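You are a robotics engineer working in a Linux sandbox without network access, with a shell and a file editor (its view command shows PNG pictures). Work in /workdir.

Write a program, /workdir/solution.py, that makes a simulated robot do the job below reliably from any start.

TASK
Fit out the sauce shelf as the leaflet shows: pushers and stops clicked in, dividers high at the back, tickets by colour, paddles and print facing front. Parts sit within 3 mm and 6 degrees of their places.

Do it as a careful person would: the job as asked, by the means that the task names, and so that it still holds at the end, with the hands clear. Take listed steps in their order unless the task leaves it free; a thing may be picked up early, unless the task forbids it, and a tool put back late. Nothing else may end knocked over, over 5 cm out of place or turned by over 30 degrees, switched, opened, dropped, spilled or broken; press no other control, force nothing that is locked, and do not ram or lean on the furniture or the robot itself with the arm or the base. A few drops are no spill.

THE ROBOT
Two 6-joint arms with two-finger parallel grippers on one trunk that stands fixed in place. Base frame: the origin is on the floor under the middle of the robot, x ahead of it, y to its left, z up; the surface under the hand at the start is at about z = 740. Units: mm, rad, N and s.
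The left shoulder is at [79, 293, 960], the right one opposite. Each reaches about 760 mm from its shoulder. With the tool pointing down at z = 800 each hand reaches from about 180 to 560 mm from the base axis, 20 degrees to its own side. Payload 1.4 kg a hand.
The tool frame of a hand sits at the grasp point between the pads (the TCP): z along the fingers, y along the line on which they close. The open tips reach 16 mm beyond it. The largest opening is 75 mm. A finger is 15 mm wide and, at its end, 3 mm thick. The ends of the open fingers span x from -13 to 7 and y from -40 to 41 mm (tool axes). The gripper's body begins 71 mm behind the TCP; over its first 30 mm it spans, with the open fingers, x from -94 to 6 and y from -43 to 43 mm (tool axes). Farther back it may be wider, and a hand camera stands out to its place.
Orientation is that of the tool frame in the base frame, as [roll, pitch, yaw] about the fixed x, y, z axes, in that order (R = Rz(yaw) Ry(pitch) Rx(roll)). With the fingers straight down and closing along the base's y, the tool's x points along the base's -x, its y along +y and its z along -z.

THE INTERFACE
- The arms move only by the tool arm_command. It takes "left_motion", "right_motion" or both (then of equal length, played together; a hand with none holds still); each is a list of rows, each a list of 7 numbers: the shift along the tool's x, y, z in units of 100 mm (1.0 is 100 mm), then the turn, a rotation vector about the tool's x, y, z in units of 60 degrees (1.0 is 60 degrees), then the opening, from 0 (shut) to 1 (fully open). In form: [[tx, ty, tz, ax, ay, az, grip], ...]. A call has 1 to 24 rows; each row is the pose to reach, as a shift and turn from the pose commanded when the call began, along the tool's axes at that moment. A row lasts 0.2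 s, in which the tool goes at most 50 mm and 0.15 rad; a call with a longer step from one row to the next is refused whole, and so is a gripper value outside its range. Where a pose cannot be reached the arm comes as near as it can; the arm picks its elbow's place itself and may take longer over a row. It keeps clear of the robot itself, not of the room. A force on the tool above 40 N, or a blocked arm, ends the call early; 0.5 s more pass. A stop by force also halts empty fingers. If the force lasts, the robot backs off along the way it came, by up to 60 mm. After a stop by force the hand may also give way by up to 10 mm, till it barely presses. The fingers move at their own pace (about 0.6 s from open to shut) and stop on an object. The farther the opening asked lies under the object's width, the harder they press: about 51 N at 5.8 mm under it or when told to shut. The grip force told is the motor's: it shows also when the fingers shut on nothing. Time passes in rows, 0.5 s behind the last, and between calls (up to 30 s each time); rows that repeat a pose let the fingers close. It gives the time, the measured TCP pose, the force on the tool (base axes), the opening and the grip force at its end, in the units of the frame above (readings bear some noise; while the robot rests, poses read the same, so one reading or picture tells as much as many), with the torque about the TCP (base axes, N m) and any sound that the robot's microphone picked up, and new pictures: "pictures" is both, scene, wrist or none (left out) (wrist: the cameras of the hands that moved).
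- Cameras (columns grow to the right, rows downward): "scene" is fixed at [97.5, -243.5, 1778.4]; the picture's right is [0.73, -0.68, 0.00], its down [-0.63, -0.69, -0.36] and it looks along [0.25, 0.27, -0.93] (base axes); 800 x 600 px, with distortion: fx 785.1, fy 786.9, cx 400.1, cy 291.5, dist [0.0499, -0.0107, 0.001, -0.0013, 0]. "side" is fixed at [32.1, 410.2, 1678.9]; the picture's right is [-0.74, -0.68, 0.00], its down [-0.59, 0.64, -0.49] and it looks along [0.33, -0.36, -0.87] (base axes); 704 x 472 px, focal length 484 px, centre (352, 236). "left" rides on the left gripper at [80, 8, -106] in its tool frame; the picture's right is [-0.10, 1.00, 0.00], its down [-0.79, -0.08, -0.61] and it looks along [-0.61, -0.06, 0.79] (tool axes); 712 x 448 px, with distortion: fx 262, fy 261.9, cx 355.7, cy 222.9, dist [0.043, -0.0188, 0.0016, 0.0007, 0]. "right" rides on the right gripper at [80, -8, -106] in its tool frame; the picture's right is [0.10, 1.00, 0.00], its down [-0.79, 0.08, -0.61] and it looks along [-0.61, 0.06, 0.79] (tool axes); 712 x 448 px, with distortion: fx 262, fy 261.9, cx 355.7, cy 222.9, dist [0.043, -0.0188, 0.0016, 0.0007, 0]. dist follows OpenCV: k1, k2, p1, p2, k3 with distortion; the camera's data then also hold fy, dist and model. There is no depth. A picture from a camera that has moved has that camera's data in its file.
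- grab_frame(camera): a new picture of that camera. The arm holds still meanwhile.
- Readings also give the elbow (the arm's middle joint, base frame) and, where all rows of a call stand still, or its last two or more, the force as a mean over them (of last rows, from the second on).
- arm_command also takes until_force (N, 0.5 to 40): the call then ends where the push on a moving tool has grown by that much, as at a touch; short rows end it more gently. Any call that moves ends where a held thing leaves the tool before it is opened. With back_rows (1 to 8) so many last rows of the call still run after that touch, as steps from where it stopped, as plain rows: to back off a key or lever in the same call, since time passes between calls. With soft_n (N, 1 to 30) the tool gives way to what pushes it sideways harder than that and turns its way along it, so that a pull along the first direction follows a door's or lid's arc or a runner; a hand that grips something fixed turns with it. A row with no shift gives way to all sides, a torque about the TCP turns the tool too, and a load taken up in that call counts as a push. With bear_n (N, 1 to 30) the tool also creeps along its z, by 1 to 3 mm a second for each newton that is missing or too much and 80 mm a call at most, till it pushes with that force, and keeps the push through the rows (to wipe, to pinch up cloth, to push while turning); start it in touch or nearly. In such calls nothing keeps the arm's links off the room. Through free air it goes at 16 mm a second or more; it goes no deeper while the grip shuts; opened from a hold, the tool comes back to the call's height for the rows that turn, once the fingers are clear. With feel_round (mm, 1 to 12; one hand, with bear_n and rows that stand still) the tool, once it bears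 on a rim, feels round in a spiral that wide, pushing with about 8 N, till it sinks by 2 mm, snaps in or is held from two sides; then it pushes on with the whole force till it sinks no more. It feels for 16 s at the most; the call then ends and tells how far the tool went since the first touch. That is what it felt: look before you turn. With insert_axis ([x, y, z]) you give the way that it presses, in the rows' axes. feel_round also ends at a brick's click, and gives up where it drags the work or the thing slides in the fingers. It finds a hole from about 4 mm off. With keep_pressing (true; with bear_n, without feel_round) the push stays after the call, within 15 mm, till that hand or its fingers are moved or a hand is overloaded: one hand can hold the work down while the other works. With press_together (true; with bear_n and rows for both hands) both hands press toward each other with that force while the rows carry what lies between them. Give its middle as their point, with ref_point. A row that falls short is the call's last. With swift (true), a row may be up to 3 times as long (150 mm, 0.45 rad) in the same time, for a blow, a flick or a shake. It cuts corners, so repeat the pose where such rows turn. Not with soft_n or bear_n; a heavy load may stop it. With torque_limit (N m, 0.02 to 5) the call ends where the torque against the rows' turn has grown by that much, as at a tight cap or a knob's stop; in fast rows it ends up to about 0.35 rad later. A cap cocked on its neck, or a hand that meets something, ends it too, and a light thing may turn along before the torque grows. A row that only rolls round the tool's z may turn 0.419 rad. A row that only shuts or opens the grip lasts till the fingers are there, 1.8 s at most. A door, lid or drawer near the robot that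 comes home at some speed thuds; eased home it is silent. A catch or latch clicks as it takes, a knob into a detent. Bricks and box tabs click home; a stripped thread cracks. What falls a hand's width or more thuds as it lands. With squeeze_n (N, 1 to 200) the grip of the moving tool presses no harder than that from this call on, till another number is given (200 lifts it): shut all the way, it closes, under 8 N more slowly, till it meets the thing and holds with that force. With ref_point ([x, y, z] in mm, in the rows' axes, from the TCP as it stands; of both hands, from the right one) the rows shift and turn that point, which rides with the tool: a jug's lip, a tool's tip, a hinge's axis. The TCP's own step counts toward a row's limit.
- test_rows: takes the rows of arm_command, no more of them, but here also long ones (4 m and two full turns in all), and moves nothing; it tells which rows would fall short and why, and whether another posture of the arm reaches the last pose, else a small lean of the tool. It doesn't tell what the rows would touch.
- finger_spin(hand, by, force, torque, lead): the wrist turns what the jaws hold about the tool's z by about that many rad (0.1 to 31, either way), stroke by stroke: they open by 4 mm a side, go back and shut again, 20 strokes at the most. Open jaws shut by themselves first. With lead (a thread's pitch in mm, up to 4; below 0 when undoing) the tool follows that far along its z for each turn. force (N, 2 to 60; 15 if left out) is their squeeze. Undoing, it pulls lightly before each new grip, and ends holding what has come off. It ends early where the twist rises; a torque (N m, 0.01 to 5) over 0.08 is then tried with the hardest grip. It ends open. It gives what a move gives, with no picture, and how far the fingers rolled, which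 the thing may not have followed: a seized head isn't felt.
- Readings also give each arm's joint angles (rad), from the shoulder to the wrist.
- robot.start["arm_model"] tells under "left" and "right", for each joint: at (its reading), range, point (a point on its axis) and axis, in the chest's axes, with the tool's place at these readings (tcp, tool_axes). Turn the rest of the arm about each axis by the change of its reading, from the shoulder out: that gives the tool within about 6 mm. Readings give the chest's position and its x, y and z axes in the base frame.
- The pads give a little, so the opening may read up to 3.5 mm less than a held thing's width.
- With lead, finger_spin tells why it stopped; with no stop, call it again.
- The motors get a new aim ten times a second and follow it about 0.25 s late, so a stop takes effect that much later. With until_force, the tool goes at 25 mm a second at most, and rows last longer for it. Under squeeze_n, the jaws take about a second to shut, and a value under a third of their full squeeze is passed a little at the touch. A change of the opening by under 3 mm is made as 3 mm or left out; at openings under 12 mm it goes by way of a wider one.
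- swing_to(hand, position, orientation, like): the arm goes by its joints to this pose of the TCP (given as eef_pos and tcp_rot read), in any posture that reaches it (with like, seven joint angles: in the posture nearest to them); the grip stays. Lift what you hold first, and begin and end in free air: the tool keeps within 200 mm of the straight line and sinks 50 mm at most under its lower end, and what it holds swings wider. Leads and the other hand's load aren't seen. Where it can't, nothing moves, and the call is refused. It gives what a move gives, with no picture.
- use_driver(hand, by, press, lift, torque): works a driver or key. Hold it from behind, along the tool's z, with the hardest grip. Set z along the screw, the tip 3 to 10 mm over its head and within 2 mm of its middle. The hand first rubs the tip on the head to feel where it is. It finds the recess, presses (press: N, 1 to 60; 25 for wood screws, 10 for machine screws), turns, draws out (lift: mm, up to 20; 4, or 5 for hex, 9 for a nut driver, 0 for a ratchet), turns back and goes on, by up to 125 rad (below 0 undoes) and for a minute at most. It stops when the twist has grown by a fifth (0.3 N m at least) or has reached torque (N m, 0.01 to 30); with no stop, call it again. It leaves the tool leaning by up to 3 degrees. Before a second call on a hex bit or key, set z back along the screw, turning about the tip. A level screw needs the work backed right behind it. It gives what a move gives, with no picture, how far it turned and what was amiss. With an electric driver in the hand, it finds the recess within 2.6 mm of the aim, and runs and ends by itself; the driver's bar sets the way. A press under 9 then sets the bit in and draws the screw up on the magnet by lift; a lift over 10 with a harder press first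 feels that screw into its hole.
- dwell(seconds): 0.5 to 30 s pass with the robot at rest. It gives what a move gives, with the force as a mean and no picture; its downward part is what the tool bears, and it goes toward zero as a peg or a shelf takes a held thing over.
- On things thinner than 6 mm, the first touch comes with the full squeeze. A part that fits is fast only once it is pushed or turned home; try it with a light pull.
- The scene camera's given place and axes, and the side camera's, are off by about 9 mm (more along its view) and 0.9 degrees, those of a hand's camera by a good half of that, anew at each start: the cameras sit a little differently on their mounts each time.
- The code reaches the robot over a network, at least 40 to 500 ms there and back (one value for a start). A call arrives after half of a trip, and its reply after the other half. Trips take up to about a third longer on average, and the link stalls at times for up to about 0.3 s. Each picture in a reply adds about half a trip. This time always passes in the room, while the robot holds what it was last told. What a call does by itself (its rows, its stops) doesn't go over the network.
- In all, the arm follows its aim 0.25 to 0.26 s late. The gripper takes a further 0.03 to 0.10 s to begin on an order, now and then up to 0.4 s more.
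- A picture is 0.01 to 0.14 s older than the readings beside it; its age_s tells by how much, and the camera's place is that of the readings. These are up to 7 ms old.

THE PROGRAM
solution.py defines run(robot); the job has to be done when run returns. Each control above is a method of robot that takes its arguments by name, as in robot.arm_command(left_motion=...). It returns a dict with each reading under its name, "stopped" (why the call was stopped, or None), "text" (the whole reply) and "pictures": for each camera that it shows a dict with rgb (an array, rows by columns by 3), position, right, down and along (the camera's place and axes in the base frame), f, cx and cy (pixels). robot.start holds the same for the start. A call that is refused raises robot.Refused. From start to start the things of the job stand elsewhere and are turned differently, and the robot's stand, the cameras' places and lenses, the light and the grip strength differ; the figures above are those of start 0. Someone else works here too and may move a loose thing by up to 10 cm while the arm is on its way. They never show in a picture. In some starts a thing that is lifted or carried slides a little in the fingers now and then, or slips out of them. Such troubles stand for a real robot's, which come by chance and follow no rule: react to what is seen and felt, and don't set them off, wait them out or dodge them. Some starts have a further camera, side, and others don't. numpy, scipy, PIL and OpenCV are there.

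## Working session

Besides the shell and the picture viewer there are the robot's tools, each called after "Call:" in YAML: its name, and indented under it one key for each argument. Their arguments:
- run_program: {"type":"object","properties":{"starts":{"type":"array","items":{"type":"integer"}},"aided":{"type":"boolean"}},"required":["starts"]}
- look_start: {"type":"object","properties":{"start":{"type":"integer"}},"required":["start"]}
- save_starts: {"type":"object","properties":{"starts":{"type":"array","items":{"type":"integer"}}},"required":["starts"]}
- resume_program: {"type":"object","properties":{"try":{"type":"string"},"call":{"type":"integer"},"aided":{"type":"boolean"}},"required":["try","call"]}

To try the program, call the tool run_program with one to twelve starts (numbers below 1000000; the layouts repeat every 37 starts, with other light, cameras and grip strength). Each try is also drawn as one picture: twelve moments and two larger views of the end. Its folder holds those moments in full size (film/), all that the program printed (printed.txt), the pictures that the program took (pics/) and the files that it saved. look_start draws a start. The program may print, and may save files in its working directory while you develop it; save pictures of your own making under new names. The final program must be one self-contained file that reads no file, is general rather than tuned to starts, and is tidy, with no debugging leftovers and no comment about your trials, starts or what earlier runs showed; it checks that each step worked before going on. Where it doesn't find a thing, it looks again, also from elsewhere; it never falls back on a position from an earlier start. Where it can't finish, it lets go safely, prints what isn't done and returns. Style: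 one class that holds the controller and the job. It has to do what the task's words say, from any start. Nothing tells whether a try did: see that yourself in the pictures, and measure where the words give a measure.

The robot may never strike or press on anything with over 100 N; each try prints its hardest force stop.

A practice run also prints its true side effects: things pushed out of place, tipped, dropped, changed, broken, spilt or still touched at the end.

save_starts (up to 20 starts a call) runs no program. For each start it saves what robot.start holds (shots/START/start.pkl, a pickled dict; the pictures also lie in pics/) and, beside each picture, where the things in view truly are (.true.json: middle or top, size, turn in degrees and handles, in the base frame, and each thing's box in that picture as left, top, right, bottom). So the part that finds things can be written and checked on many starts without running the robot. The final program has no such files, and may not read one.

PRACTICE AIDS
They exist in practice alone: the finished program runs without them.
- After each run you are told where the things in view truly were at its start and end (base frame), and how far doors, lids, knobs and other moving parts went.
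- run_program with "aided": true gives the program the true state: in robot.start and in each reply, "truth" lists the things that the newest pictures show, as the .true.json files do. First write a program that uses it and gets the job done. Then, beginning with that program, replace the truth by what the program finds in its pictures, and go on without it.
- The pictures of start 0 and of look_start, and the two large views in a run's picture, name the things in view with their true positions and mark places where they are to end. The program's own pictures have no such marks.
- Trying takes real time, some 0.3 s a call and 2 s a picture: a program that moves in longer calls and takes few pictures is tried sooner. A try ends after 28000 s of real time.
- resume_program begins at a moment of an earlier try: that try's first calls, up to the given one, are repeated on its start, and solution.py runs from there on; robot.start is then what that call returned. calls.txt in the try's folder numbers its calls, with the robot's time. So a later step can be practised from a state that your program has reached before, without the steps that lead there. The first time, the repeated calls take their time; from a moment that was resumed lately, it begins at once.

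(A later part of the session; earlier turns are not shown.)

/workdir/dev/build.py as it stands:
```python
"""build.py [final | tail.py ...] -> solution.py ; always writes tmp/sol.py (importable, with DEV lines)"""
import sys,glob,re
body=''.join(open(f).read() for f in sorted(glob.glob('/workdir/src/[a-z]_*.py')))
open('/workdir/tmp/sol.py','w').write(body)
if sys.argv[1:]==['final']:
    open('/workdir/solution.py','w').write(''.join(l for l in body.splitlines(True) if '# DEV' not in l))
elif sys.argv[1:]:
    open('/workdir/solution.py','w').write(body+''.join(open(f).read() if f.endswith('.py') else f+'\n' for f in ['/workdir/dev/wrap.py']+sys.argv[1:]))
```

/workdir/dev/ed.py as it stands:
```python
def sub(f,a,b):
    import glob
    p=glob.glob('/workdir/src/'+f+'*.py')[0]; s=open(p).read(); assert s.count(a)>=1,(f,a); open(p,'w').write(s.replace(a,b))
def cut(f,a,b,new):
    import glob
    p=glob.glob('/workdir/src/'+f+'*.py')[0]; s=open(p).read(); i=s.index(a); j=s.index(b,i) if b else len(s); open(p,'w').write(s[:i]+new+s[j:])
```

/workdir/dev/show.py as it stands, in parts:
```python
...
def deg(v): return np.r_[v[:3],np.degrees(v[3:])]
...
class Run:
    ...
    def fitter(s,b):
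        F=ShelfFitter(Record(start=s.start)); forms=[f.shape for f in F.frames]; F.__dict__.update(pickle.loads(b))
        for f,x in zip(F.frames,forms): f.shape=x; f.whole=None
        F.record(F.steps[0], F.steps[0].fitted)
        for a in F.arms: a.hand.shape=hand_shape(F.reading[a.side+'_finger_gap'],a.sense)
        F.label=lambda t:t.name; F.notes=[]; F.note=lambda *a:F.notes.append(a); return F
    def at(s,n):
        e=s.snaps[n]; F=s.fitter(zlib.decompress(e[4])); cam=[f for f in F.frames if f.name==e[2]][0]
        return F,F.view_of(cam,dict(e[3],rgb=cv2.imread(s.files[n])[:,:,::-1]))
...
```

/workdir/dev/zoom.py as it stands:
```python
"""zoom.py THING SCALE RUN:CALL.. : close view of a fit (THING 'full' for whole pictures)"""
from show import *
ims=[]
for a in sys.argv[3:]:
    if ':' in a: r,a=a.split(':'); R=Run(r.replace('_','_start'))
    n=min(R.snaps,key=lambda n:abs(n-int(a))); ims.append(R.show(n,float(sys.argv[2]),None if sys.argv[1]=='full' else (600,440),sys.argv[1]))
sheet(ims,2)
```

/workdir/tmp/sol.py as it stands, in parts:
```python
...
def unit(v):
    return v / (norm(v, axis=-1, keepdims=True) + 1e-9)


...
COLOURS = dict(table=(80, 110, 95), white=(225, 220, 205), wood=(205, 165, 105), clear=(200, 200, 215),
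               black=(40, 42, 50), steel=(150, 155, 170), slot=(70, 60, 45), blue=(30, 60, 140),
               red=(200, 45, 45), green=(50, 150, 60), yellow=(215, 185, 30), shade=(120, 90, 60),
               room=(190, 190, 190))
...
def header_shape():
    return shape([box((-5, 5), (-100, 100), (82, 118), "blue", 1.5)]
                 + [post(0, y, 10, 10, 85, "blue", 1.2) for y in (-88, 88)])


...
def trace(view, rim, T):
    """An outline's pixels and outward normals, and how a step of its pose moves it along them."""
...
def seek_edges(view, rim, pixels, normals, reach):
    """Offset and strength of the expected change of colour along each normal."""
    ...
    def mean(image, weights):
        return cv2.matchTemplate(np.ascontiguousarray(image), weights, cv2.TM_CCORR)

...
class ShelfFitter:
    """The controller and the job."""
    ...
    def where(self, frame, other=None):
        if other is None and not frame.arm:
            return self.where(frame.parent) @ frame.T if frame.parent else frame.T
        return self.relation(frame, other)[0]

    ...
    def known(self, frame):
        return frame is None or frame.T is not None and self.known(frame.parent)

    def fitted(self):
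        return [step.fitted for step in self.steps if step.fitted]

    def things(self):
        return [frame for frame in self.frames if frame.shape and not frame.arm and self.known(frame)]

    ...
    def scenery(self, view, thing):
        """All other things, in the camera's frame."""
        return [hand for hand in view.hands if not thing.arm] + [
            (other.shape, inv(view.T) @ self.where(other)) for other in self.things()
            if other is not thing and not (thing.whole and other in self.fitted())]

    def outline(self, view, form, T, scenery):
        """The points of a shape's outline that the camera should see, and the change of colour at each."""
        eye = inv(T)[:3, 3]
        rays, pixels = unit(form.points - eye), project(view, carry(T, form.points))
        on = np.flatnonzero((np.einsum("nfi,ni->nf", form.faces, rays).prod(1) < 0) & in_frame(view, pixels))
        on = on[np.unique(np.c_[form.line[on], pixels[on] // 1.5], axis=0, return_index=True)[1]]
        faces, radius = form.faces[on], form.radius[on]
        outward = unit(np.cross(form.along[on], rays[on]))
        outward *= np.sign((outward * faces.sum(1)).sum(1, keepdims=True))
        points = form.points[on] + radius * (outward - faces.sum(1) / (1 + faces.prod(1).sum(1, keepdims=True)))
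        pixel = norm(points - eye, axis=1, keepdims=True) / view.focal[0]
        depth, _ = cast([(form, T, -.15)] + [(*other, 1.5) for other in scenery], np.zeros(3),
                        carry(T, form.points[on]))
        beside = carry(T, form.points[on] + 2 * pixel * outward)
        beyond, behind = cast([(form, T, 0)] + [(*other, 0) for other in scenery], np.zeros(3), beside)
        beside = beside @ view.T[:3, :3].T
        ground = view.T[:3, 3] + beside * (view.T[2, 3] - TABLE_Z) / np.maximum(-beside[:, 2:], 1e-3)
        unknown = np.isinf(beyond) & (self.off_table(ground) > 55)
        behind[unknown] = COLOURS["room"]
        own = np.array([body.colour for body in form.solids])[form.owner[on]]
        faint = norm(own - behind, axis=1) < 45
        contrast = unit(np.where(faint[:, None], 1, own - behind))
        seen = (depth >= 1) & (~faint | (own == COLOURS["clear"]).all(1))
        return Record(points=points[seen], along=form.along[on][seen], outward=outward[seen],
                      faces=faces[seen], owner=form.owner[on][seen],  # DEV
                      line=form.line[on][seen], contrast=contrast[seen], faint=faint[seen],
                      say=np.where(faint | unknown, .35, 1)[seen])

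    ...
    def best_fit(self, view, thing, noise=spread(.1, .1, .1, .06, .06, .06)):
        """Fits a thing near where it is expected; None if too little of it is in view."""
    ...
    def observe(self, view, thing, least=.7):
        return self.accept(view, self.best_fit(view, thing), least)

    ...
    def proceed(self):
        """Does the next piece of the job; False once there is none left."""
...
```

View /workdir/tmp/a.png

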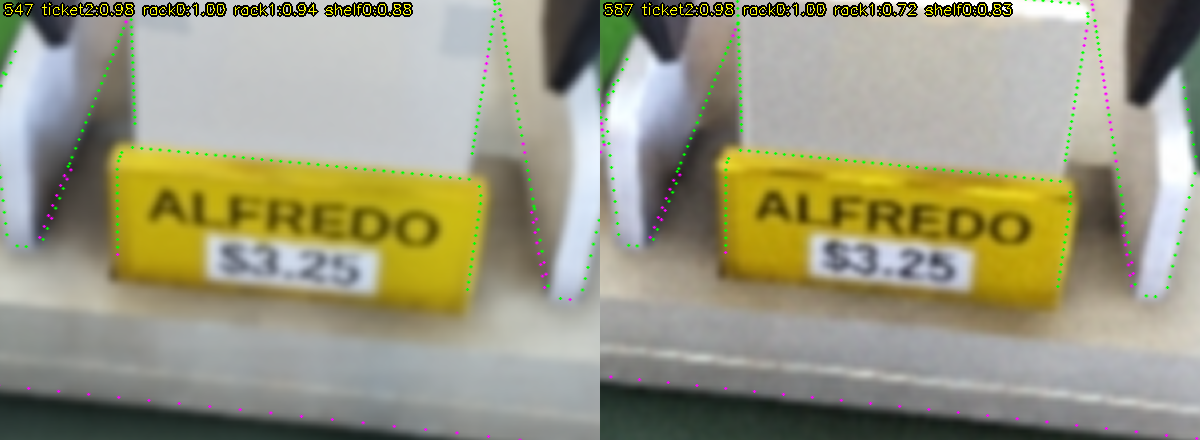

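```bash
cd /workdir && export OMP_NUM_THREADS=1 && cat > tmp/w6.py <<'E'
import sys; sys.path[:0]=['/workdir/dev','/workdir/tmp']
from show import *
import collections,re
D=collections.defaultdict(list)
for f in glob.glob('runs/029*/log.txt'):
    R=Run(f.split('/')[1]); seen=set()
    for n,k in re.findall(r'\[(\d+)\] sits ticket(\d)',open(f).read()):
        if k in seen: continue
        seen.add(k)
        for kk in (0,.6,1):
            F,v=R.at(int(n)); o=F.outline
            def outline(view,form,T,sc):
                r=o(view,form,T,sc)
                if len(form.solids)==1: r.contrast=unit(r.contrast-kk*r.contrast.mean(1,keepdims=True))
                return r
            F.outline=outline; F.observe(v,F.shelf); D[k,kk].append(deg(F.best_fit(v,F.tickets[int(k)]).step))
for k,x in sorted(D.items()): print(k,np.mean(x,0),np.std(x,0))
E
python tmp/w6.py; dev/lg 029_start2 505 544 | cut -c1-140;  dev/lg 029_start105 515 551 | cut -c1-140
```

```text
('0', 0) [ 0.2  -0.2  -0.8   0.13  0.77  0.06] [0.09 0.13 0.33 0.17 0.63 0.19]
('0', 0.6) [ 0.21 -0.22 -0.81  0.15  0.77  0.11] [0.09 0.12 0.29 0.13 0.55 0.16]
('0', 1) [ 0.21 -0.27 -0.59  0.03  0.24 -0.13] [0.08 0.16 0.18 0.08 0.55 0.12]
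('1', 0) [ 0.2  -0.25 -0.47 -0.04  0.49 -0.16] [0.06 0.11 0.22 0.18 0.46 0.21]
('1', 0.6) [ 0.21 -0.26 -0.51 -0.    0.56 -0.13] [0.06 0.11 0.25 0.14 0.43 0.17]
('1', 1) [ 0.24 -0.35 -0.62  0.02  0.58 -0.29] [0.06 0.09 0.23 0.08 0.34 0.11]
('2', 0) [ 0.46 -0.18 -2.19 -0.37  3.01 -0.32] [0.35 0.15 1.49 0.7  2.66 0.47]
('2', 0.6) [ 0.33 -0.14 -1.99  0.26  2.67  0.24] [0.07 0.1  0.26 0.27 0.63 0.2 ]
('2', 1) [ 0.17 -0.24 -0.39  0.17 -0.31 -0.16] [0.05 0.13 0.25 0.08 0.36 0.11]
[505] wiggle 4 [ 1.1 -0.51 9.38 1.31 -0.51 9.44] [0. 0. 0. 0.] [1.1, 1.5, 1.0] None
[506] wiggle 4 [0.82 0.67 5.57 0.88 0.67 5.63] [-0.11 0.05 -0.13 0.05] [0.8, 0.6, 0.7] None
[507] wiggle 7 [1.08 0.86 0.14 1.22 0.86 0.23] [-0.19 -0.02 -0.22 -0.02] [3.3, 2.5, 2.3] None
[508] wiggle 8 [ 1.91 -0.1 -1.01 2.13 -0.1 -1.01] [0. 0. 0. 0.] [1.0, 0.0, 5.9] None
[513] sits ticket2 [ 0.85 -0.26 -1.68] [0.2 2.6 0.14]
[513] MARK 13
[513] move header0 left cost 8.53 [ 0. 4.21 107.45] [-0. -0.79 -0.61] to [101. 0. 10.] [1. 0. 0.] True
[519] fit header0 BAD sh 0.62 n 172 blur 2.4 chi 4 [-0.02 0.09 0.39 1.62 0.65 0.2 ]
[519] SLID header0
[523] fit header0 BAD sh 0.14 n 154 blur 1.9 chi 1 [-0.72 1.1 -0.08 -0.12 0.36 -0.05]
[523] fit header0 BAD sh 0.33 n 143 blur 12.2 chi 25 [-6.86 0.54 -3.81 -1.15 1.33 -1.86]
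[523] grasp header [ 1.64 -0.33 -0.07 -0.07 0.03 0.45]
[528] held header [-0.34 -0.92 -0.26 -0.62 0.26 -0.04] 9.20
[533] fit rack0 BAD sh 0.24 n 40 blur 1.0 chi 24 [-0.08 -4.31 7.5 -0.84 -0.27 -0.21]
[533] fit shelf0 BAD sh 0.00 n 424 blur 1.6 chi 74 [ 2.38 2.94 2.35 -0.24 -0.31 -0.33]
[533] SLID shelf0
[537] above [ 0.4 -1.05 10.71 0.53 -1.05 10.51]
[538] wiggle 4 [ 0.93 -0.23 3.36 1.57 -0.24 3.78] [0. 0. 0. 0.] [-3.4, 0.1, 0.7] None
[539] wiggle 8 [ 1.42 -1.2 3.33 1.74 -1.2 3.3 ] [0. 0. 0. 0.] [7.9, -0.9, 10.0] None
[544] fit rack0 BAD sh 0.19 n 73 blur 0.9 chi 4 [ 1.54 -0.8 1.62 -0.08 -0.36 -0.05]
[544] fit shelf0 BAD sh 0.68 n 532 blur 1.8 chi 28 [-2.55 -2.72 3.15 -0.61 -0.04 -0.3 ]
[544] sits header0 [-0.31 -1.63 4.57] [ 1.04 -0.1 -0.45]
[544] MISHAP the header doesn't sit right
[515] wiggle 8 [-0.99 0.58 0.84 -0.98 0.58 0.92] [0. 0. 0. 0.] [-1.1, -0.7, 6.4] None
[520] sits ticket2 [-0. 0.2 -0.44] [-1.46 -0.26 -1.02]
[520] MARK 13
[520] move header0 left cost 8.78 [ 0. 4.21 107.45] [-0. -0.79 -0.61] to [101. 0. 10.] [1. 0. 0.] True
[526] fit header0 BAD sh 0.67 n 174 blur 2.4 chi 2 [-0.16 0.04 0.19 0.97 0.35 0.16]
[526] fit header0 BAD sh 0.47 n 174 blur 11.6 chi 8 [ 4.01 2.33 0.13 2.01 -2.04 -1.69]
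[530] grasp header [-0.37 -1.55 0.53 -0.72 -0.12 -0.26]
[535] fit header0 BAD sh 0.69 n 128 blur 0.8 chi 3 [-0.25 -0.98 -0.1 -0.56 0.29 -0. ]
[535] SLID header0
[535] held header [-0.77 -1.55 1.68 -0.43 0.3 -1.01] 9.30
[540] fit header0 BAD sh 0.70 n 122 blur 3.3 chi 37 [ 0.17 7.47 -7.36 4.47 -0.03 1.32]
[540] fit header0 BAD sh 0.66 n 130 blur 9.3 chi 26 [ 0.49 18.94 -18.73 11.25 -0.29 1.3 ]
[542] above [ 1.53 -0.65 15.32 1.37 -0.65 15.04]
[543] wiggle 4 [ 0.23 -0.78 13.32 0.04 -0.79 14.73] [0. 0. 0. 0.] [5.3, -2.8, 3.8] None
[544] wiggle 4 [ 2.1 0.41 13. 0.51 0.36 14.06] [-0.02 0.08 -0. 0.08] [3.5, -1.7, 4.9] None
[545] wiggle 4 [-2.59 2.73 -0.46 -1.45 2.74 2.39] [-0.22 0.04 -0.06 0.04] [-1.2, -0.9, 1.3] None
[546] wiggle 8 [-3.22 -2.99 -1.87 -1.25 -2.96 -3.41] [0. 0. 0. 0.] [-9.2, 2.0, 5.2] None
[551] sits header0 [ 1. -3.26 4.07] [ 2.03 0.26 -1.02]
[551] MISHAP the header doesn't sit right
```

```bash
cd /workdir && export OMP_NUM_THREADS=1 && python dev/zoom.py full 1 029_2:519 523 533 544 029_105:540 551
```

```text
(no output)
```

View /workdir/tmp/a.png

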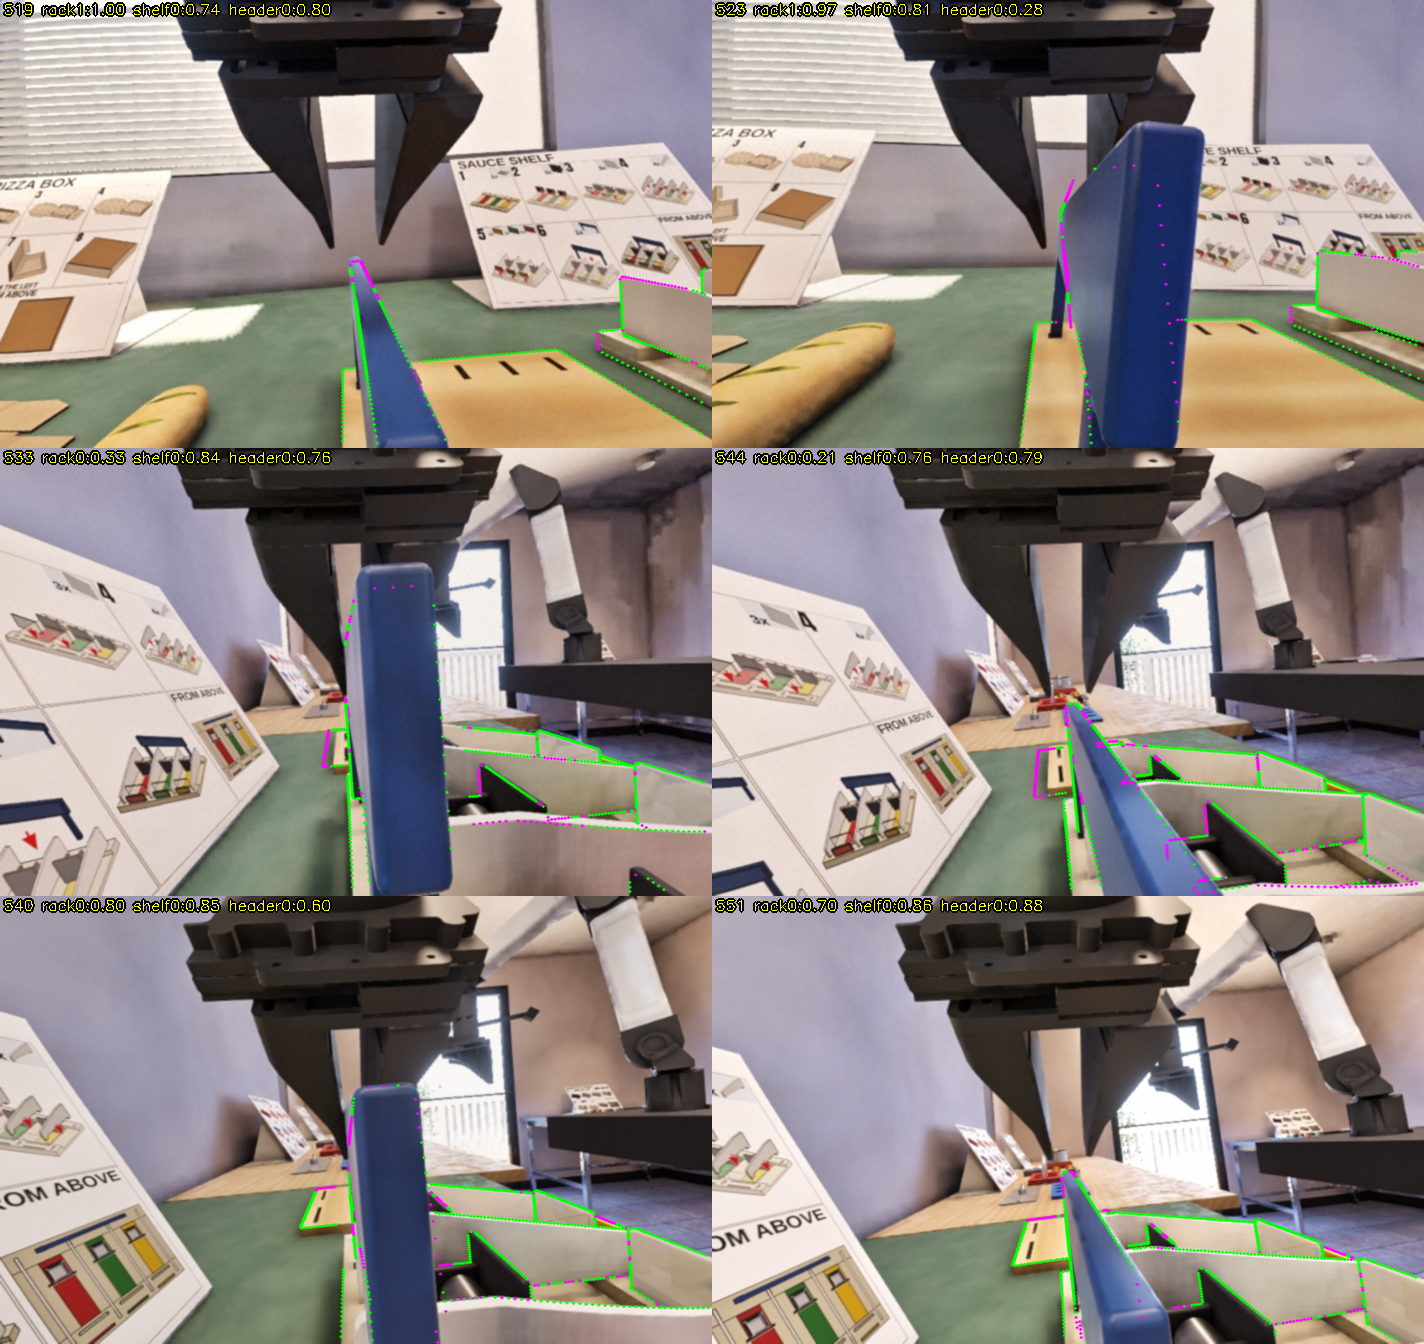

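```bash
cd /workdir && export OMP_NUM_THREADS=1 && X="try \|settle\|OK  sh\|wiggle\|fit rack" dev/lg 029_start4 590 770 | cut -c1-130; X="try \|settle\|OK  sh\|wiggle\|fit rack" dev/lg 029_start107 80 175 | cut -c1-150
```

```text
[592] MARK 13
[607] move header0 left cost 10.13 [ 0. 29.1 106.9] [-0. -0.87 -0.5 ] to [101. 0. 10.] [1. 0. 0.] True
[612] fit header0 BAD sh 0.24 n 66 blur 4.7 chi 15 [ 3.56 1.09 -1.13 4.05 1.43 -2.02]
[612] fit header0 BAD sh 0.43 n 89 blur 12.1 chi 10 [-5.58 17.55 -0.06 1.21 -0.33 -5.86]
[612] MISHAP the header isn't where it was
[618] MARK 13
[633] move header0 left cost 10.13 [ 0. 29.1 106.9] [-0. -0.87 -0.5 ] to [101. 0. 10.] [1. 0. 0.] True
[642] fit header0 BAD sh 0.39 n 210 blur 0.7 chi 15 [ 0.87 1.34 -0.05 -0.06 -0.85 -0.17]
[642] SLID header0
[642] grasp header [ 7.19 0.15 1.14 -0.29 0.05 4.2 ]
[649] fit header0 BAD sh 0.66 n 206 blur 0.9 chi 3 [-0.2 0.92 -1.35 1.06 0.03 0.14]
[649] SLID header0
[649] held header [-0.14 -5.4 4.01 -2.46 0.09 0.08] 9.20
[654] fit header0 BAD sh 0.70 n 172 blur 1.5 chi 2 [-0.52 -0.09 0.29 -0.17 0.13 0.14]
[657] above [ 0.21 -0.06 13. 0.56 -0.05 13.6 ]
[664] sits header0 [-0.09 0.79 1.59] [ 0.24 -0.25 -0.05]
[664] MARK 14
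[676] slide 7.68 7.58 [ 7.69 0.32 -0.02 0.02 -0.02 -0.13] [ 0.34 -0.55 2.54]
[679] slide 16.11 8.05 [16.13 0.16 -0.04 0.04 -0.04 -0.15] [0.22 0.58 3.08]
[682] slide 23.85 8.62 [23.87 0.36 -0.07 0.06 -0.08 -0.33] [ 0.04 -0.73 1.53]
[685] slide 36.02 8.30 [36.03 -0.24 -0.09 0.07 -0.09 -0.74] [0.13 0.36 5.35]
[687] MARK 14
[692] fit divider2 BAD sh 0.67 n 125 blur 1.8 chi 9 [-0.83 -1.23 -1.92 -1.88 1.29 0.44]
[692] fit divider2 BAD sh 0.67 n 121 blur 7.0 chi 3 [-1.19 -1.47 -0.98 -2.82 1.18 0.37]
[696] fit divider3 BAD sh 0.69 n 99 blur 0.6 chi 5 [ 0.54 0.06 -0.46 0.04 -0.64 0.08]
[696] SLID divider3
[696] sits pusher2 [ 0.79 -0.11 -1.36] [-0.21 0.48 0.93]
[696] sits pusher1 [ 0.62 0.06 -0.88] [-0.11 0.15 0.12]
[696] sits pusher0 [ 1. 0.24 -0.76] [-0.06 -0.15 -0.48]
[696] sits stop0 [ 0.2 -0.12 0.08] [-0.38 0.35 -0.27]
[696] sits stop1 [0.32 0.08 0.17] [-0.12 0.34 -0.13]
[696] sits stop2 [0.46 0.03 0.51] [-0.54 0.11 -0.52]
[696] sits divider0 [-0.24 0.34 0.19] [0.01 0.27 0.01]
[696] sits divider1 [-0.34 0.42 0.22] [ 0.27 0.12 -0.01]
[696] sits divider2 [ 0.13 0.72 -1.91] [-1.59 1.9 0.5 ]
[696] sits divider3 [-2.45 0.65 -0.13] [-2.37 2.06 3.07]
[696] sits ticket0 [-0.24 -0.55 -0.03] [ 0.32 -0.68 0.26]
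[696] sits ticket1 [ 0.06 -0.41 -0.67] [-0.04 -0.13 0.2 ]
[696] sits ticket2 [-0.24 1.04 -1.44] [-0. -1.35 -0.16]
[696] sits header0 [-4.04 -0. -1.27] [ 0.09 -2.81 0.32]
[696] MARK 12
[702] MISHAP something is in the right hand's way
[708] MARK 12
[714] MISHAP something is in the right hand's way
[720] MARK 12
[726] MISHAP something is in the right hand's way
[732] MARK 12
[738] MISHAP something is in the right hand's way
[744] MARK 12
[750] MISHAP something is in the right hand's way
[756] MARK 12
[762] MISHAP something is in the right hand's way
[83] held pusher [ 0.4 0.09 0.21 0. -0.09 0.05] 51.00
[92] above [ 3.32 1.48 12.82 3.43 1.48 13.05]
[101] sits pusher2 [ 0.4 0.07 -0.55] [-0.06 0.26 0.1 ]
[101] MARK 1
[101] move pusher1 right cost 15.89 [ 4. 0. 40.24] [-0.71 0. -0.71] to [ 380. -328.35 740. ] [0. 1. 0.] False
[109] grasp pusher [ 0.28 0.61 -0.7 0.22 -0.01 -0.08]
[114] held pusher [ 0.25 0.37 -0.63 0.13 0.14 0.24] 33.30
[124] MARK 1
[124] move pusher1 right cost 6.52 [ 0.33 0. 38.12] [ 0.26 0. -0.97] to [48. 0. 14.] [1. 0. 0.] True
[133] grasp pusher [ 0.22 -1.26 0.5 -0.23 -0.25 -0.27]
[138] held pusher [ 0.15 0.03 -0.07 -0.02 -2.39 -0.01] 33.00
[142] MISHAP something is in the right hand's way
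[147] MARK 1
[150] MISHAP something is in the right hand's way
[155] MARK 1
[158] MISHAP something is in the right hand's way
[163] MARK 1
[166] MISHAP something is in the right hand's way
[171] MARK 1
[174] MISHAP something is in the right hand's way
```

```bash
cd /workdir && export OMP_NUM_THREADS=1 && cat > dev/dry.py <<'E'
"""dry.py RUN MARKCALL N : the next N moves from a mark with an ideal arm and no pictures"""
from show import *
R=Run(sys.argv[1].replace('_','_start')); F=R.fitter([m for m in R.marks if m[0]==int(sys.argv[2])][0][2]); N=[int(sys.argv[3])]
class Stop(Exception): pass
def play(arm,aims):
    arm.aim=aims[-1]; arm.q=aims[-1]-arm.bias; H=F.where(arm.hand)
    print(arm.side,len(aims),arm.q,H[:3,3],'z',H[:3,2],'gap',arm.gap); N[0]-=1
    F.reading[arm.side+'_finger_gap']=arm.gap or getattr(arm,'grasp',Record(width=1)).width-1
    if not N[0]: raise Stop
F.play=play; F.follow=lambda arm,path:play(arm,path+arm.bias); F.look=lambda *a:Record(missing=[])
for a in F.arms: print(a.q,a.bias,a.errors[0],a.base.T[:3,3])
try: F.proceed()
except Stop: pass
E
python dev/dry.py 029_107 124 12 | tail -3;  python dev/dry.py 029_107 147 3; python dev/dry.py 029_4 696 4; python dev/zoom.py full 1 029_4:692 696 612 642 029_107:141 029_4:700
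```

```text
right 28 [0.52 1.09 0.33 1.45 0.16 0.57] [519.45 -33.67 874.96] z [ 0.31  0.   -0.95] gap 0.0
right 3 [0.51 1.19 0.38 1.35 0.13 0.57] [521.45 -33.67 816.21] z [ 0.26  0.   -0.97] gap 0.0
right 2 [0.51 1.19 0.41 1.31 0.13 0.57] [521.44 -33.68 805.21] z [ 0.26  0.   -0.97] gap 0.0
[ 0.73  0.18  1.41  1.56 -0.02  0.29] [-0. -0. -0.  0.  0. -0.] [ 0.01 -0.01  0.    0.    0.   -0.08] [ 52.75 304.56 955.79]
[0.52 1.09 0.38 1.48 0.16 0.58] [ 0.   -0.01  0.    0.   -0.    0.  ] [ 0.01  0.    0.01 -0.01 -0.01 -0.07] [  58.64 -300.01  961.32]
right 1 [0.52 0.99 0.51 1.4  0.19 0.58] [503.1  -44.31 876.72] z [ 0.3  -0.04 -0.95] gap 0.0
right 2 [0.52 1.06 0.38 1.41 0.16 0.58] [518.83 -33.82 876.14] z [ 0.32  0.   -0.95] gap 0.0
right 3 [0.5  1.38 0.16 1.58 0.11 0.57] [491.53 -51.97 775.61] z [ 0.07 -0.08 -0.99] gap 0.0
[ 0.7   0.18  1.46  1.51 -0.02  0.21] [ 0.  0. -0.  0.  0. -0.] [ 0.04 -0.01  0.   -0.01  0.02  0.  ] [ 50.94 306.77 958.69]
[ 0.48  0.35  1.52  1.07 -0.02  0.07] [-0. -0. -0. -0.  0. -0.] [ 0.04  0.01 -0.01 -0.05  0.02 -0.01] [  60.23 -294.97  960.82]
right 1 [ 0.48  0.33  1.48  1.13 -0.02  0.07] [ 380.07 -111.65  907.36] z [ 0.22  0.12 -0.97] gap 75.0
right 8 [0.59 0.72 0.89 1.29 0.17 0.58] [454.98 -20.09 907.53] z [ 0.34  0.01 -0.94] gap 75.0
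right 5 [0.59 0.83 1.15 0.92 0.17 0.58] [454.98 -20.09 798.61] z [ 0.34  0.01 -0.94] gap 75.0
right 4 [0.6  0.87 1.2  0.83 0.17 0.59] [451.05 -20.16 768.6 ] z [ 0.34  0.01 -0.94] gap 75.0
```

View /workdir/tmp/a.png

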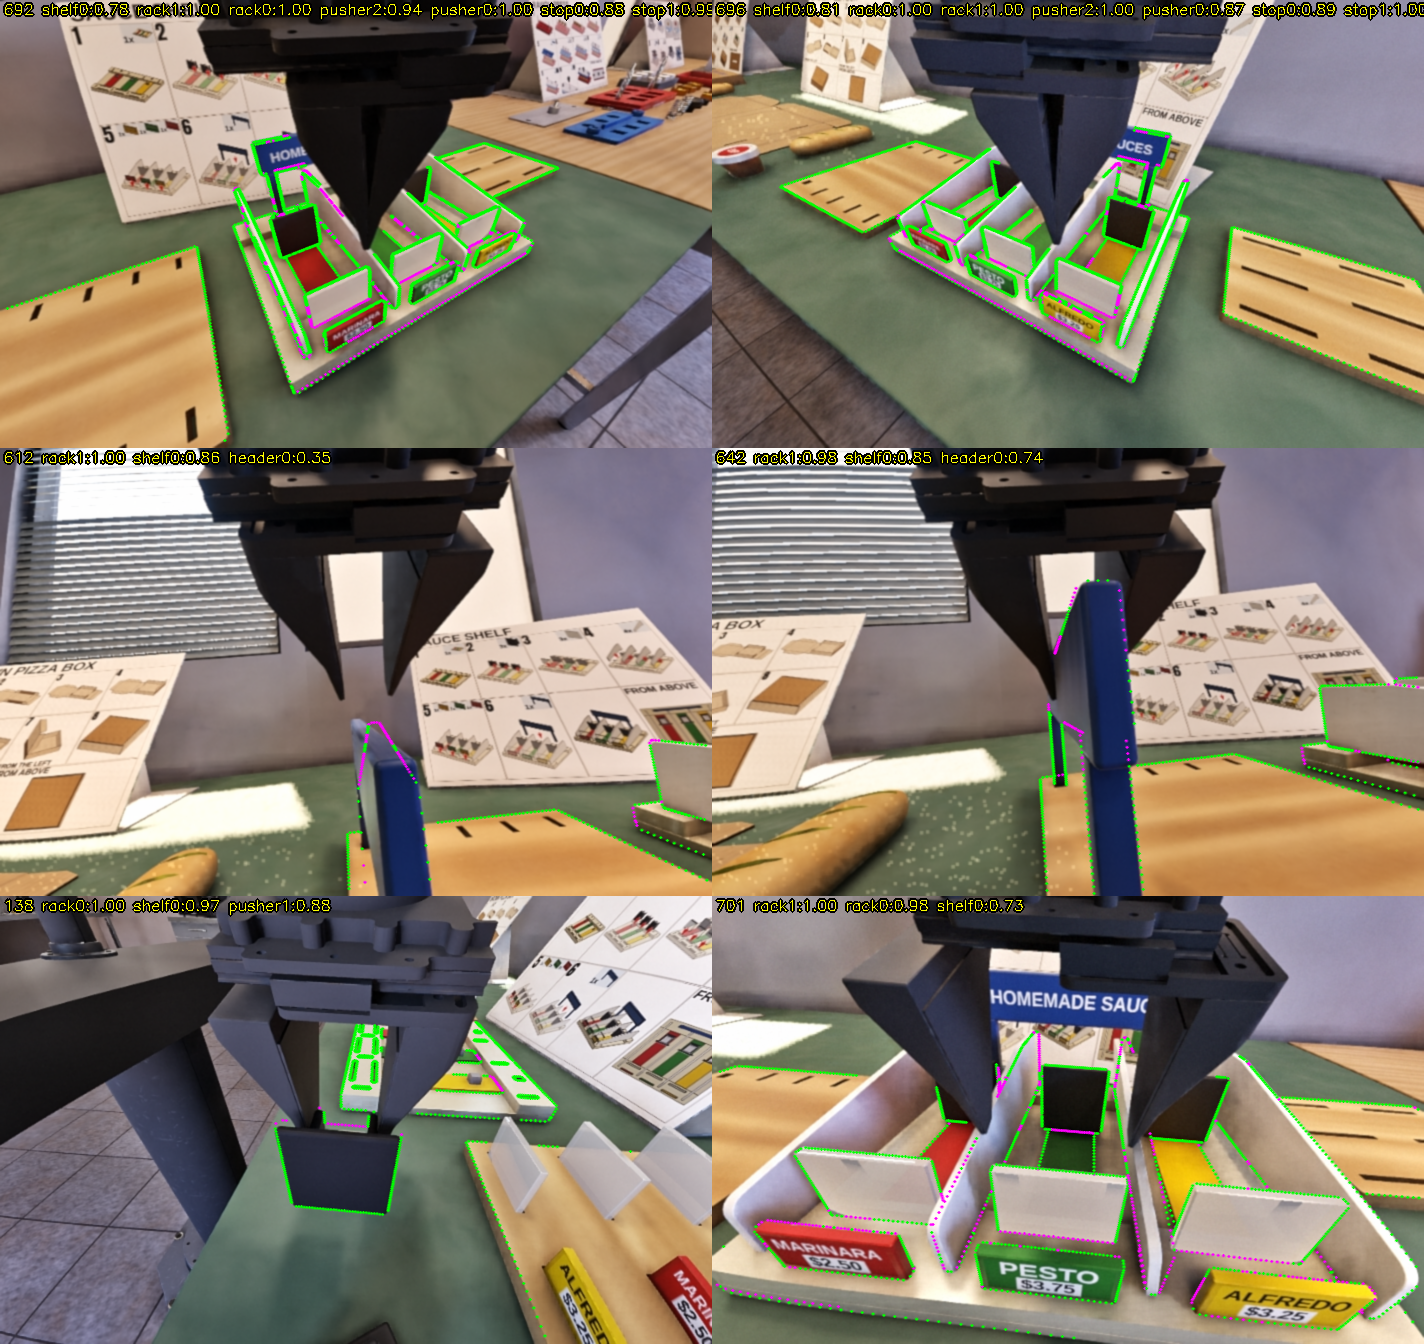

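```bash
cd /workdir && export OMP_NUM_THREADS=1 && cat > dev/dims.py <<'E'
"""dims.py THING RUNGLOB : mean offset (mm, outward) of each edge at the nominal pose"""
from show import *
import collections
D=collections.defaultdict(list); name=sys.argv[1]
for f in glob.glob(f'/workdir/runs/{sys.argv[2]}*/log.txt'):
    R=Run(f.split('/')[3]); N=ShelfFitter(Record(start=R.start))
    for n in list(R.snaps)[12::int(sys.argv[3])]:
        F,v=R.at(n)
        if v.camera.name not in('left','right'): continue
        for t,t0 in zip(F.frames,N.frames):
            if t.name!=name or not F.known(t): continue
            if name=='shelf': h=t; T=np.eye(4)
            elif t in F.fitted(): h=F.shelf; T=[s.goal for s in F.steps if s.fitted is t][0]
            elif t.parent and t.parent.name=='rack': h=t.parent; T=t0.T
            else: continue
            e=[e for e in R.log if e[0]=='fit' and e[1]==n and e[2]==h.name+('1' if h is F.long_rack else '0') and e[5].mean()>.8 and len(e[5])>80]
            if not e: continue
            T=e[-1][3]@T; rim=F.outline(v,t.shape,T,F.scenery(v,Record(arm=None,whole=None)) [:2]+[(o.shape,inv(v.T)@F.where(o)) for o in F.things() if o is not t])
            if len(rim.points)<10: continue
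            px,nm,rate=trace(v,rim,T); off,st=seek_edges(v,rim,px,nm,5); mm=off/norm(rate[:,:3],axis=1)
            for l in set(rim.line):
                k=(rim.line==l)&(st>6)&(norm(rate[:,:3],axis=1)>.9)
                if k.sum()>3: D[l].append(np.median(mm[k]))
            form=t.shape
for l,x in sorted(D.items()):
    if len(x)>3: print(form.points[form.line==l].mean(0).round(0),len(x),'%.2f +-%.2f'%(np.median(x),np.median(np.abs(x-np.median(x)))*1.5))
E
(python dev/dims.py header 029_start10 1 > tmp/o1 & python dev/dims.py divider 029_start11 5 > tmp/o2; wait); paste tmp/o1 tmp/o2 | sed 's/  */ /g'
```

```text
[ -5. -100. 100.] 33 -0.45 +-0.36	[ 0. -2. 11.] 6 0.11 +-0.21
[-5. -0. 82.] 37 2.34 +-1.44	[-104. -2. 26.] 11 0.02 +-0.24
[ 5. -0. 118.] 41 0.68 +-0.91	[ 0. 2. 11.] 22 0.43 +-0.31
[ 5. 100. 100.] 4 -0.13 +-0.10	[-104. 2. 26.] 7 -0.14 +-0.52
[ -5. -93. 43.] 41 -0.15 +-0.33	[104. -2. 40.] 10 0.19 +-0.17
[ 5. -83. 43.] 42 0.05 +-0.24	[104. 2. 40.] 16 0.26 +-0.28
[-5. 83. 43.] 5 -0.17 +-0.02	[79. -2. 68.] 24 0.12 +-0.24
	[79. 2. 68.] 10 0.34 +-0.32
	[-26. -2. 54.] 34 0.27 +-0.17
	[-26. 2. 54.] 14 0.44 +-0.13
```

```bash
cd /workdir && export OMP_NUM_THREADS=1 && python - <<'E'
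import sys; sys.path.insert(0,'dev')
from ed import *
sub('b','(82, 118), "blue", 1.5)','(80, 120), "blue", 2)')
sub('d','''        contrast = unit(np.where(faint[:, None], 1, own - behind))
''','''        bright = (own == COLOURS["yellow"]).all(1, keepdims=True)       # may be lighter or darker than its ground
        contrast = unit(np.where(faint[:, None], 1, own - behind - bright * (own - behind).mean(1, keepdims=True)))
''')
E
python dev/build.py; (python dev/dims.py header 029_start1[01][358] 1 > tmp/o1 & python dev/dims.py shelf 029_start11 7 > tmp/o2; wait); cat tmp/o1 | sed 's/  */ /g'; head -32 tmp/o2 | sed 's/  */ /g' | paste - -
```

```text
[ -5. -100. 100.] 24 -0.25 +-0.33
[-5. 0. 80.] 30 1.32 +-0.50
[ -5. 0. 120.] 4 -0.28 +-0.25
[ 5. -100. 100.] 4 -1.46 +-1.81
[ 5. 0. 80.] 4 0.70 +-0.46
[ 5. 0. 120.] 34 -0.18 +-0.48
[ 5. 100. 100.] 4 -0.01 +-0.13
[ -5. -93. 43.] 30 -0.05 +-0.28
[ 5. -93. 43.] 4 0.11 +-0.08
[ 5. -83. 43.] 32 0.04 +-0.19
[-5. 83. 43.] 4 -0.19 +-0.04
[-115. 0. 2.] 21 0.60 +-0.10	[ -0. -150. 2.] 8 0.53 +-0.31
[ -0. -150. 10.] 24 0.22 +-0.10	[ -0. 150. 2.] 8 0.49 +-0.06
[ -0. 150. 10.] 23 0.22 +-0.06	[-115. -150. 14.] 12 -0.69 +-0.15
[ -92. -150. 22.] 17 0.09 +-0.07	[-115. 150. 14.] 6 -0.76 +-0.21
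[-92. 150. 22.] 12 0.17 +-0.05	[-70. 0. 22.] 21 0.21 +-0.06
[ 96. -150. 22.] 9 0.17 +-0.07	[ 96. 150. 22.] 7 0.12 +-0.14
[ 115. -150. 14.] 4 -0.46 +-0.39	[115. 0. 22.] 41 0.16 +-0.11
[ 4. -108. 10.] 11 -0.60 +-0.51	[ 4. -108. 14.] 20 -0.21 +-0.08
[ 4. -68. 10.] 15 -1.64 +-0.27	[ 4. -68. 14.] 11 -0.13 +-0.09
[ 78. -88. 14.] 9 -1.04 +-0.30	[ 4. -20. 10.] 15 0.03 +-0.08
[ 4. -20. 14.] 15 -0.12 +-0.07	[ 4. 20. 10.] 5 -0.03 +-0.08
[ 4. 20. 14.] 17 -0.15 +-0.10	[78. 0. 14.] 16 1.17 +-1.37
[ 4. 68. 10.] 21 0.01 +-0.06	[ 4. 68. 14.] 7 -0.09 +-0.07
[ 4. 108. 10.] 10 -0.03 +-0.10	[ 4. 108. 14.] 20 -0.21 +-0.06
[ -93. -135. 22.] 4 -0.19 +-0.06	[ -93. -135. 22.] 15 -0.16 +-0.04
[ -93. -129. 22.] 16 -0.07 +-0.06	[ -93. -129. 22.] 4 -0.16 +-0.17
```

```bash
cd /workdir && export OMP_NUM_THREADS=1 && cat > dev/tries.py <<'E'
"""tries.py RUNGLOB MIN : seatings that took at least MIN attempts"""
import sys,glob,re,numpy as np
np.set_printoptions(precision=1,suppress=True,linewidth=200)
for f in sorted(glob.glob(f'/workdir/runs/{sys.argv[1]}*/log.txt')):
    B=[]
    for l in list(open(f))+['[0] move end x']:
        w=l.split(); A=[np.array(x.split(),float) for x in re.findall(r'\[([^\],\']*)\]',l)]
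        if len(w)<2: continue
        if w[1]=='move':
            if len(B)>=int(sys.argv[2]): print(f.split('/')[3],head); [print('  ',re.sub(' +',' ',' '.join(map(str,b)))) for b in B[:7]]
            B=[]; head=w[0]+w[2]+' '+w[3]
        if w[1]=='held': head+=' held '+str(A[1])
        if w[1]=='SLID': head+=' SLID'+w[2]
        if w[1]=='above': B.append([w[0],0])
        if w[1]=='wiggle' and B: B[-1][1]=A[1]
        if w[1]=='gauge': B[-1]+=['gauge',A[2][[0,1,2,4]]]
E
python dev/tries.py 029 3
```

```text
029_start103 [574]ticket1 right held [ 2.5  0.1  0.8  0.  -1.5  0. ]
   [598] [-0.6 2.2 9.5 -0.5 2.2 9.8] gauge [-1.7 -0.1 1. -0.1]
   [609] [-1.9 -1.8 11.2 -1.6 -1.8 10.8] gauge [-0.9 -0.1 0.6 -0.1]
   [622] [-0.7 1.3 0.2 -0.5 1.3 0.6]
029_start105 [557]header0 right SLIDheader0 held [ 0.2 -2.1  0.5 -0.7 -0.   0.1] SLIDheader0 SLIDshelf0
   [585] [ 3.7 -0.8 13. 3.9 -0.8 13.2] gauge [-0.1 2.1 -1.9 -0. ]
   [596] [ 9.4 -1.5 14.8 9.5 -1.5 14.2] gauge [-0.1 2.1 -1.9 -0. ]
   [609] [ 3.8 -1.5 15.3 3.9 -1.5 14.8] gauge [-0.1 2.1 -1.9 -0. ]
   [623] [-0. 0.5 13.6 -0.8 0.5 13.9] gauge [-0.1 1.4 -1.2 -0. ]
   [638] [ 1.4 0.1 12. 1.3 0.1 12.2] gauge [-0.1 1.3 -1.1 -0. ]
   [651] [-7. 0.9 12.2 -6.7 0.9 12.5] gauge [-0.1 1.1 -1.1 -0. ]
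   [675] [ 4.7 -0.1 12.9 5.1 -0.1 13.5] gauge [-0.1 1.4 -1.2 -0. ]
029_start11 [461]ticket1 right held [ 2.1  0.1  1.1  0.  -2.1  0. ] SLIDshelf0
   [484] [ 0.1 0.4 10.4 0.3 0.3 10.5] gauge [-1.7 -0.1 0.9 -0.1]
   [496] [-0.2 2.9 11.4 -0.2 2.9 11.9] gauge [-0.3 -0. 0.2 -0. ]
   [507] [-0.1 0.2 11.2 -0.1 0.2 11.1] gauge [-0.2 -0. 0.1 -0. ]
   [518] [-0.7 -0.3 11.5 -0.6 -0.3 11.3] gauge [-0.1 -0. 0. -0. ]
   [531] [ 1.2 -1.1 -1.2 1.6 -1.1 -0.6]
029_start11 [541]ticket2 right held [-0.   0.1 -2.3  0.1  0.5 -0. ]
   [563] [ 0. -0.2 10.7 0.1 -0.3 10.6] gauge [-0.6 -0. 0.5 -0.1]
   [574] [1.5 0.4 8.7 1.5 0.4 8.7] gauge [-2.1 -0.1 1.9 -0.3]
   [585] [-0.4 3.7 11.3 -0.4 3.7 12. ] gauge [-0.3 -0. 0.3 -0.1]
   [598] [ 0.7 -0.1 11.5 0.9 -0.1 11.5] gauge [-0.4 -0. 0.4 -0.1]
   [610] [ 0. 0.9 11.1 0. 0.9 11. ] gauge [-0.3 -0. 0.3 -0.1]
   [623] [1.8 0.4 0.5 1.9 0.4 0.8]
029_start118 [269]stop2 right held [-0.6  0.   0.4  0.   1.  -0. ]
   [292] [-0.5 0.3 9.3 -0.5 0.3 9.2] gauge [-1.6 -0.1 1.2 -0.1]
   [304] [ 1.1 2.5 12.9 1.6 2.5 13.4] gauge [ 0.6 0. -0.5 0.1]
   [315] [ 0.2 3.1 10.6 0.6 3.1 11.2] gauge [ 0.5 0. -0.3 0.1]
   [326] [-0.7 1.2 11.7 -0.8 1.2 11.9] gauge [ 0.4 0. -0.3 0.1]
   [337] [ 0.6 0.9 11.3 0.7 0.9 11.6] gauge [ 0.4 0. -0.3 0.1]
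   [348] [ 0.5 1.9 11.4 0.7 1.9 12. ] gauge [ 0.4 0. -0.4 0.1]
   [370] [ 0.6 2.8 -0.5 0.5 2.8 -0.2]
029_start118 [756]header0 left SLIDheader0 held [ 0.3  2.3  5.3  0.4 -0.1 -0.1] SLIDheader0 SLIDheader0
   [784] [ 3.3 0.2 16. 4.8 0.2 14.3] gauge [-0.1 -2.1 -1.8 0. ]
   [798] [ 4. 0.9 11.3 4.3 0.9 11.5] gauge [-0.1 -1.9 -1.9 -0. ]
   [812] [-1.5 0.1 12.6 -1.8 0.1 12.6] gauge [-0.1 -1.9 -1.7 -0. ]
   [826] [ 2.9 -1.6 13.1 2.6 -1.6 10.9] gauge [-0.1 -1.5 -2.1 0. ]
   [838] [-3.7 -1.3 12.3 -2.2 -1.4 11.1] gauge [-0.1 -1.9 -1.9 -0. ]
   [852] [11.5 -1.6 12. 12.6 -1.7 11.4] gauge [-0.1 -1.4 -2.1 0. ]
   [876] [ 6.5 0.3 14.9 6.8 0.3 14.2] gauge [-0.1 -1.7 -1.8 -0. ]
029_start2 [550]header0 left SLIDheader0 held [-0.9  2.7  1.4  1.4  0.4 -0.1] SLIDshelf0 SLIDheader0
   [576] [ 0.7 -2.9 5.3 1.6 -2.9 5.7] gauge [ 0.1 2.1 1.6 -0. ]
   [590] [ 0.2 -1.6 5.8 0.4 -1.6 5.5] gauge [ 0.1 1.8 1.7 -0. ]
   [603] [ 0.7 0.8 0.1 0.3 0.8 -1. ]
```

```bash
cd /workdir && export OMP_NUM_THREADS=1 && python dev/zoom.py ticket 4 029_11:514 525 605 617; X=settle dev/lg 029_start11 505 536 | grep -v rack | cut -c1-120
```

```text
[507] above [ 0.27 0.12 11.36 0.16 0.13 11.26]
[508] wiggle 4 [ 1.3 -1.03 11.41 1.4 -1.03 11.37] [0. 0. 0. 0.] [-2.0, -1.8, 4.7] None
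[509] wiggle 4 [ 0.67 -1.41 11.3 0.83 -1.42 11.18] [-0.13 0.1 -0.14 0.1 ] [-1.9, -1.6, 5.5] None
[510] wiggle 4 [ 0.22 -0.75 11.54 0.36 -0.75 11.42] [-0.2 0.24 -0.22 0.25] [-0.6, -1.9, 3.7] None
[511] wiggle 4 [ 0.25 -0.85 11.41 0.31 -0.85 11.27] [-0.22 0.32 -0.26 0.32] [0.0, -1.1, 4.9] None
[512] wiggle 4 [-0.1 0.22 11.15 -0.07 0.22 11.08] [-0.24 0.4 -0.29 0.41] [0.8, -0.8, 2.8] None
[514] fit shelf0 OK sh 0.76 n 833 blur 1.1 chi 2 [ 0.56 -0.08 0.09 0.11 -0.07 -0.08]
[514] fit ticket1 OK sh 1.00 n 52 blur 1.2 chi 0 [ 0.24 -0. -0.17 -0.09 0.01 0.03]
[514] gauge [11.02 10.84] [-0.24 -0.01 0.14 -0. -0.04 -0. ]
[518] above [ 0.34 -0.48 11.34 0.6 -0.49 11.41]
[519] wiggle 4 [ 0.1 0.45 11.32 0.08 0.45 11.5 ] [0. 0. 0. 0.] [-0.3, -0.7, 3.8] None
[520] wiggle 4 [ 0.72 -0.27 11.32 0.87 -0.28 11.53] [-0.01 -0.05 -0.01 -0.05] [-0.3, -0.4, 3.1] None
[521] wiggle 4 [ 0.12 0.44 11.32 0.06 0.45 11.42] [-0.08 -0.02 -0.1 -0.02] [0.4, -0.7, 4.9] None
[522] wiggle 4 [-0.25 0.51 11.29 -0.39 0.51 11.31] [-0.09 -0.06 -0.1 -0.06] [1.0, 0.5, 4.4] None
[523] wiggle 4 [-0.66 -0.33 11.49 -0.62 -0.33 11.28] [-0.07 -0.11 -0.06 -0.11] [0.9, 1.0, 4.1] None
[525] fit shelf0 OK sh 0.73 n 823 blur 0.8 chi 26 [-0.41 1.33 0.86 0.22 -0.07 -0.08]
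[525] fit shelf0 OK sh 0.75 n 825 blur 8.1 chi 2 [-0.34 1.35 1.08 0.25 -0.2 -0.05]
[525] fit ticket1 OK sh 1.00 n 52 blur 1.2 chi 0 [ 0.31 0. -0.08 -0.1 -0.14 0.03]
[525] gauge [11.23 11.06] [-0.06 -0. 0.03 -0. -0.01 -0. ]
[531] above [0.08 0.39 9.24 0.12 0.39 9.08]
[532] wiggle 4 [0.22 0.88 8.75 0.51 0.87 8.79] [0. 0. 0. 0.] [-1.4, 0.4, 2.7] None
[533] wiggle 7 [ 0.59 -0.61 6.3 1.21 -0.65 6.82] [-0.02 -0.09 -0.05 -0.09] [0.3, 1.1, 0.0] None
[534] wiggle 7 [-0.22 0.28 3.37 0.23 0.25 4.01] [-0.08 -0.03 -0.17 -0.02] [0.7, 0.8, 1.3] None
[535] wiggle 7 [-0.43 0.37 1.06 0.01 0.34 1.68] [-0.06 -0.06 -0.19 -0.05] [1.3, 1.0, 1.5] None
[536] wiggle 8 [ 1.16 -1.11 -1.2 1.59 -1.14 -0.57] [0. 0. 0. 0.] [1.8, -1.1, 2.3] None
```

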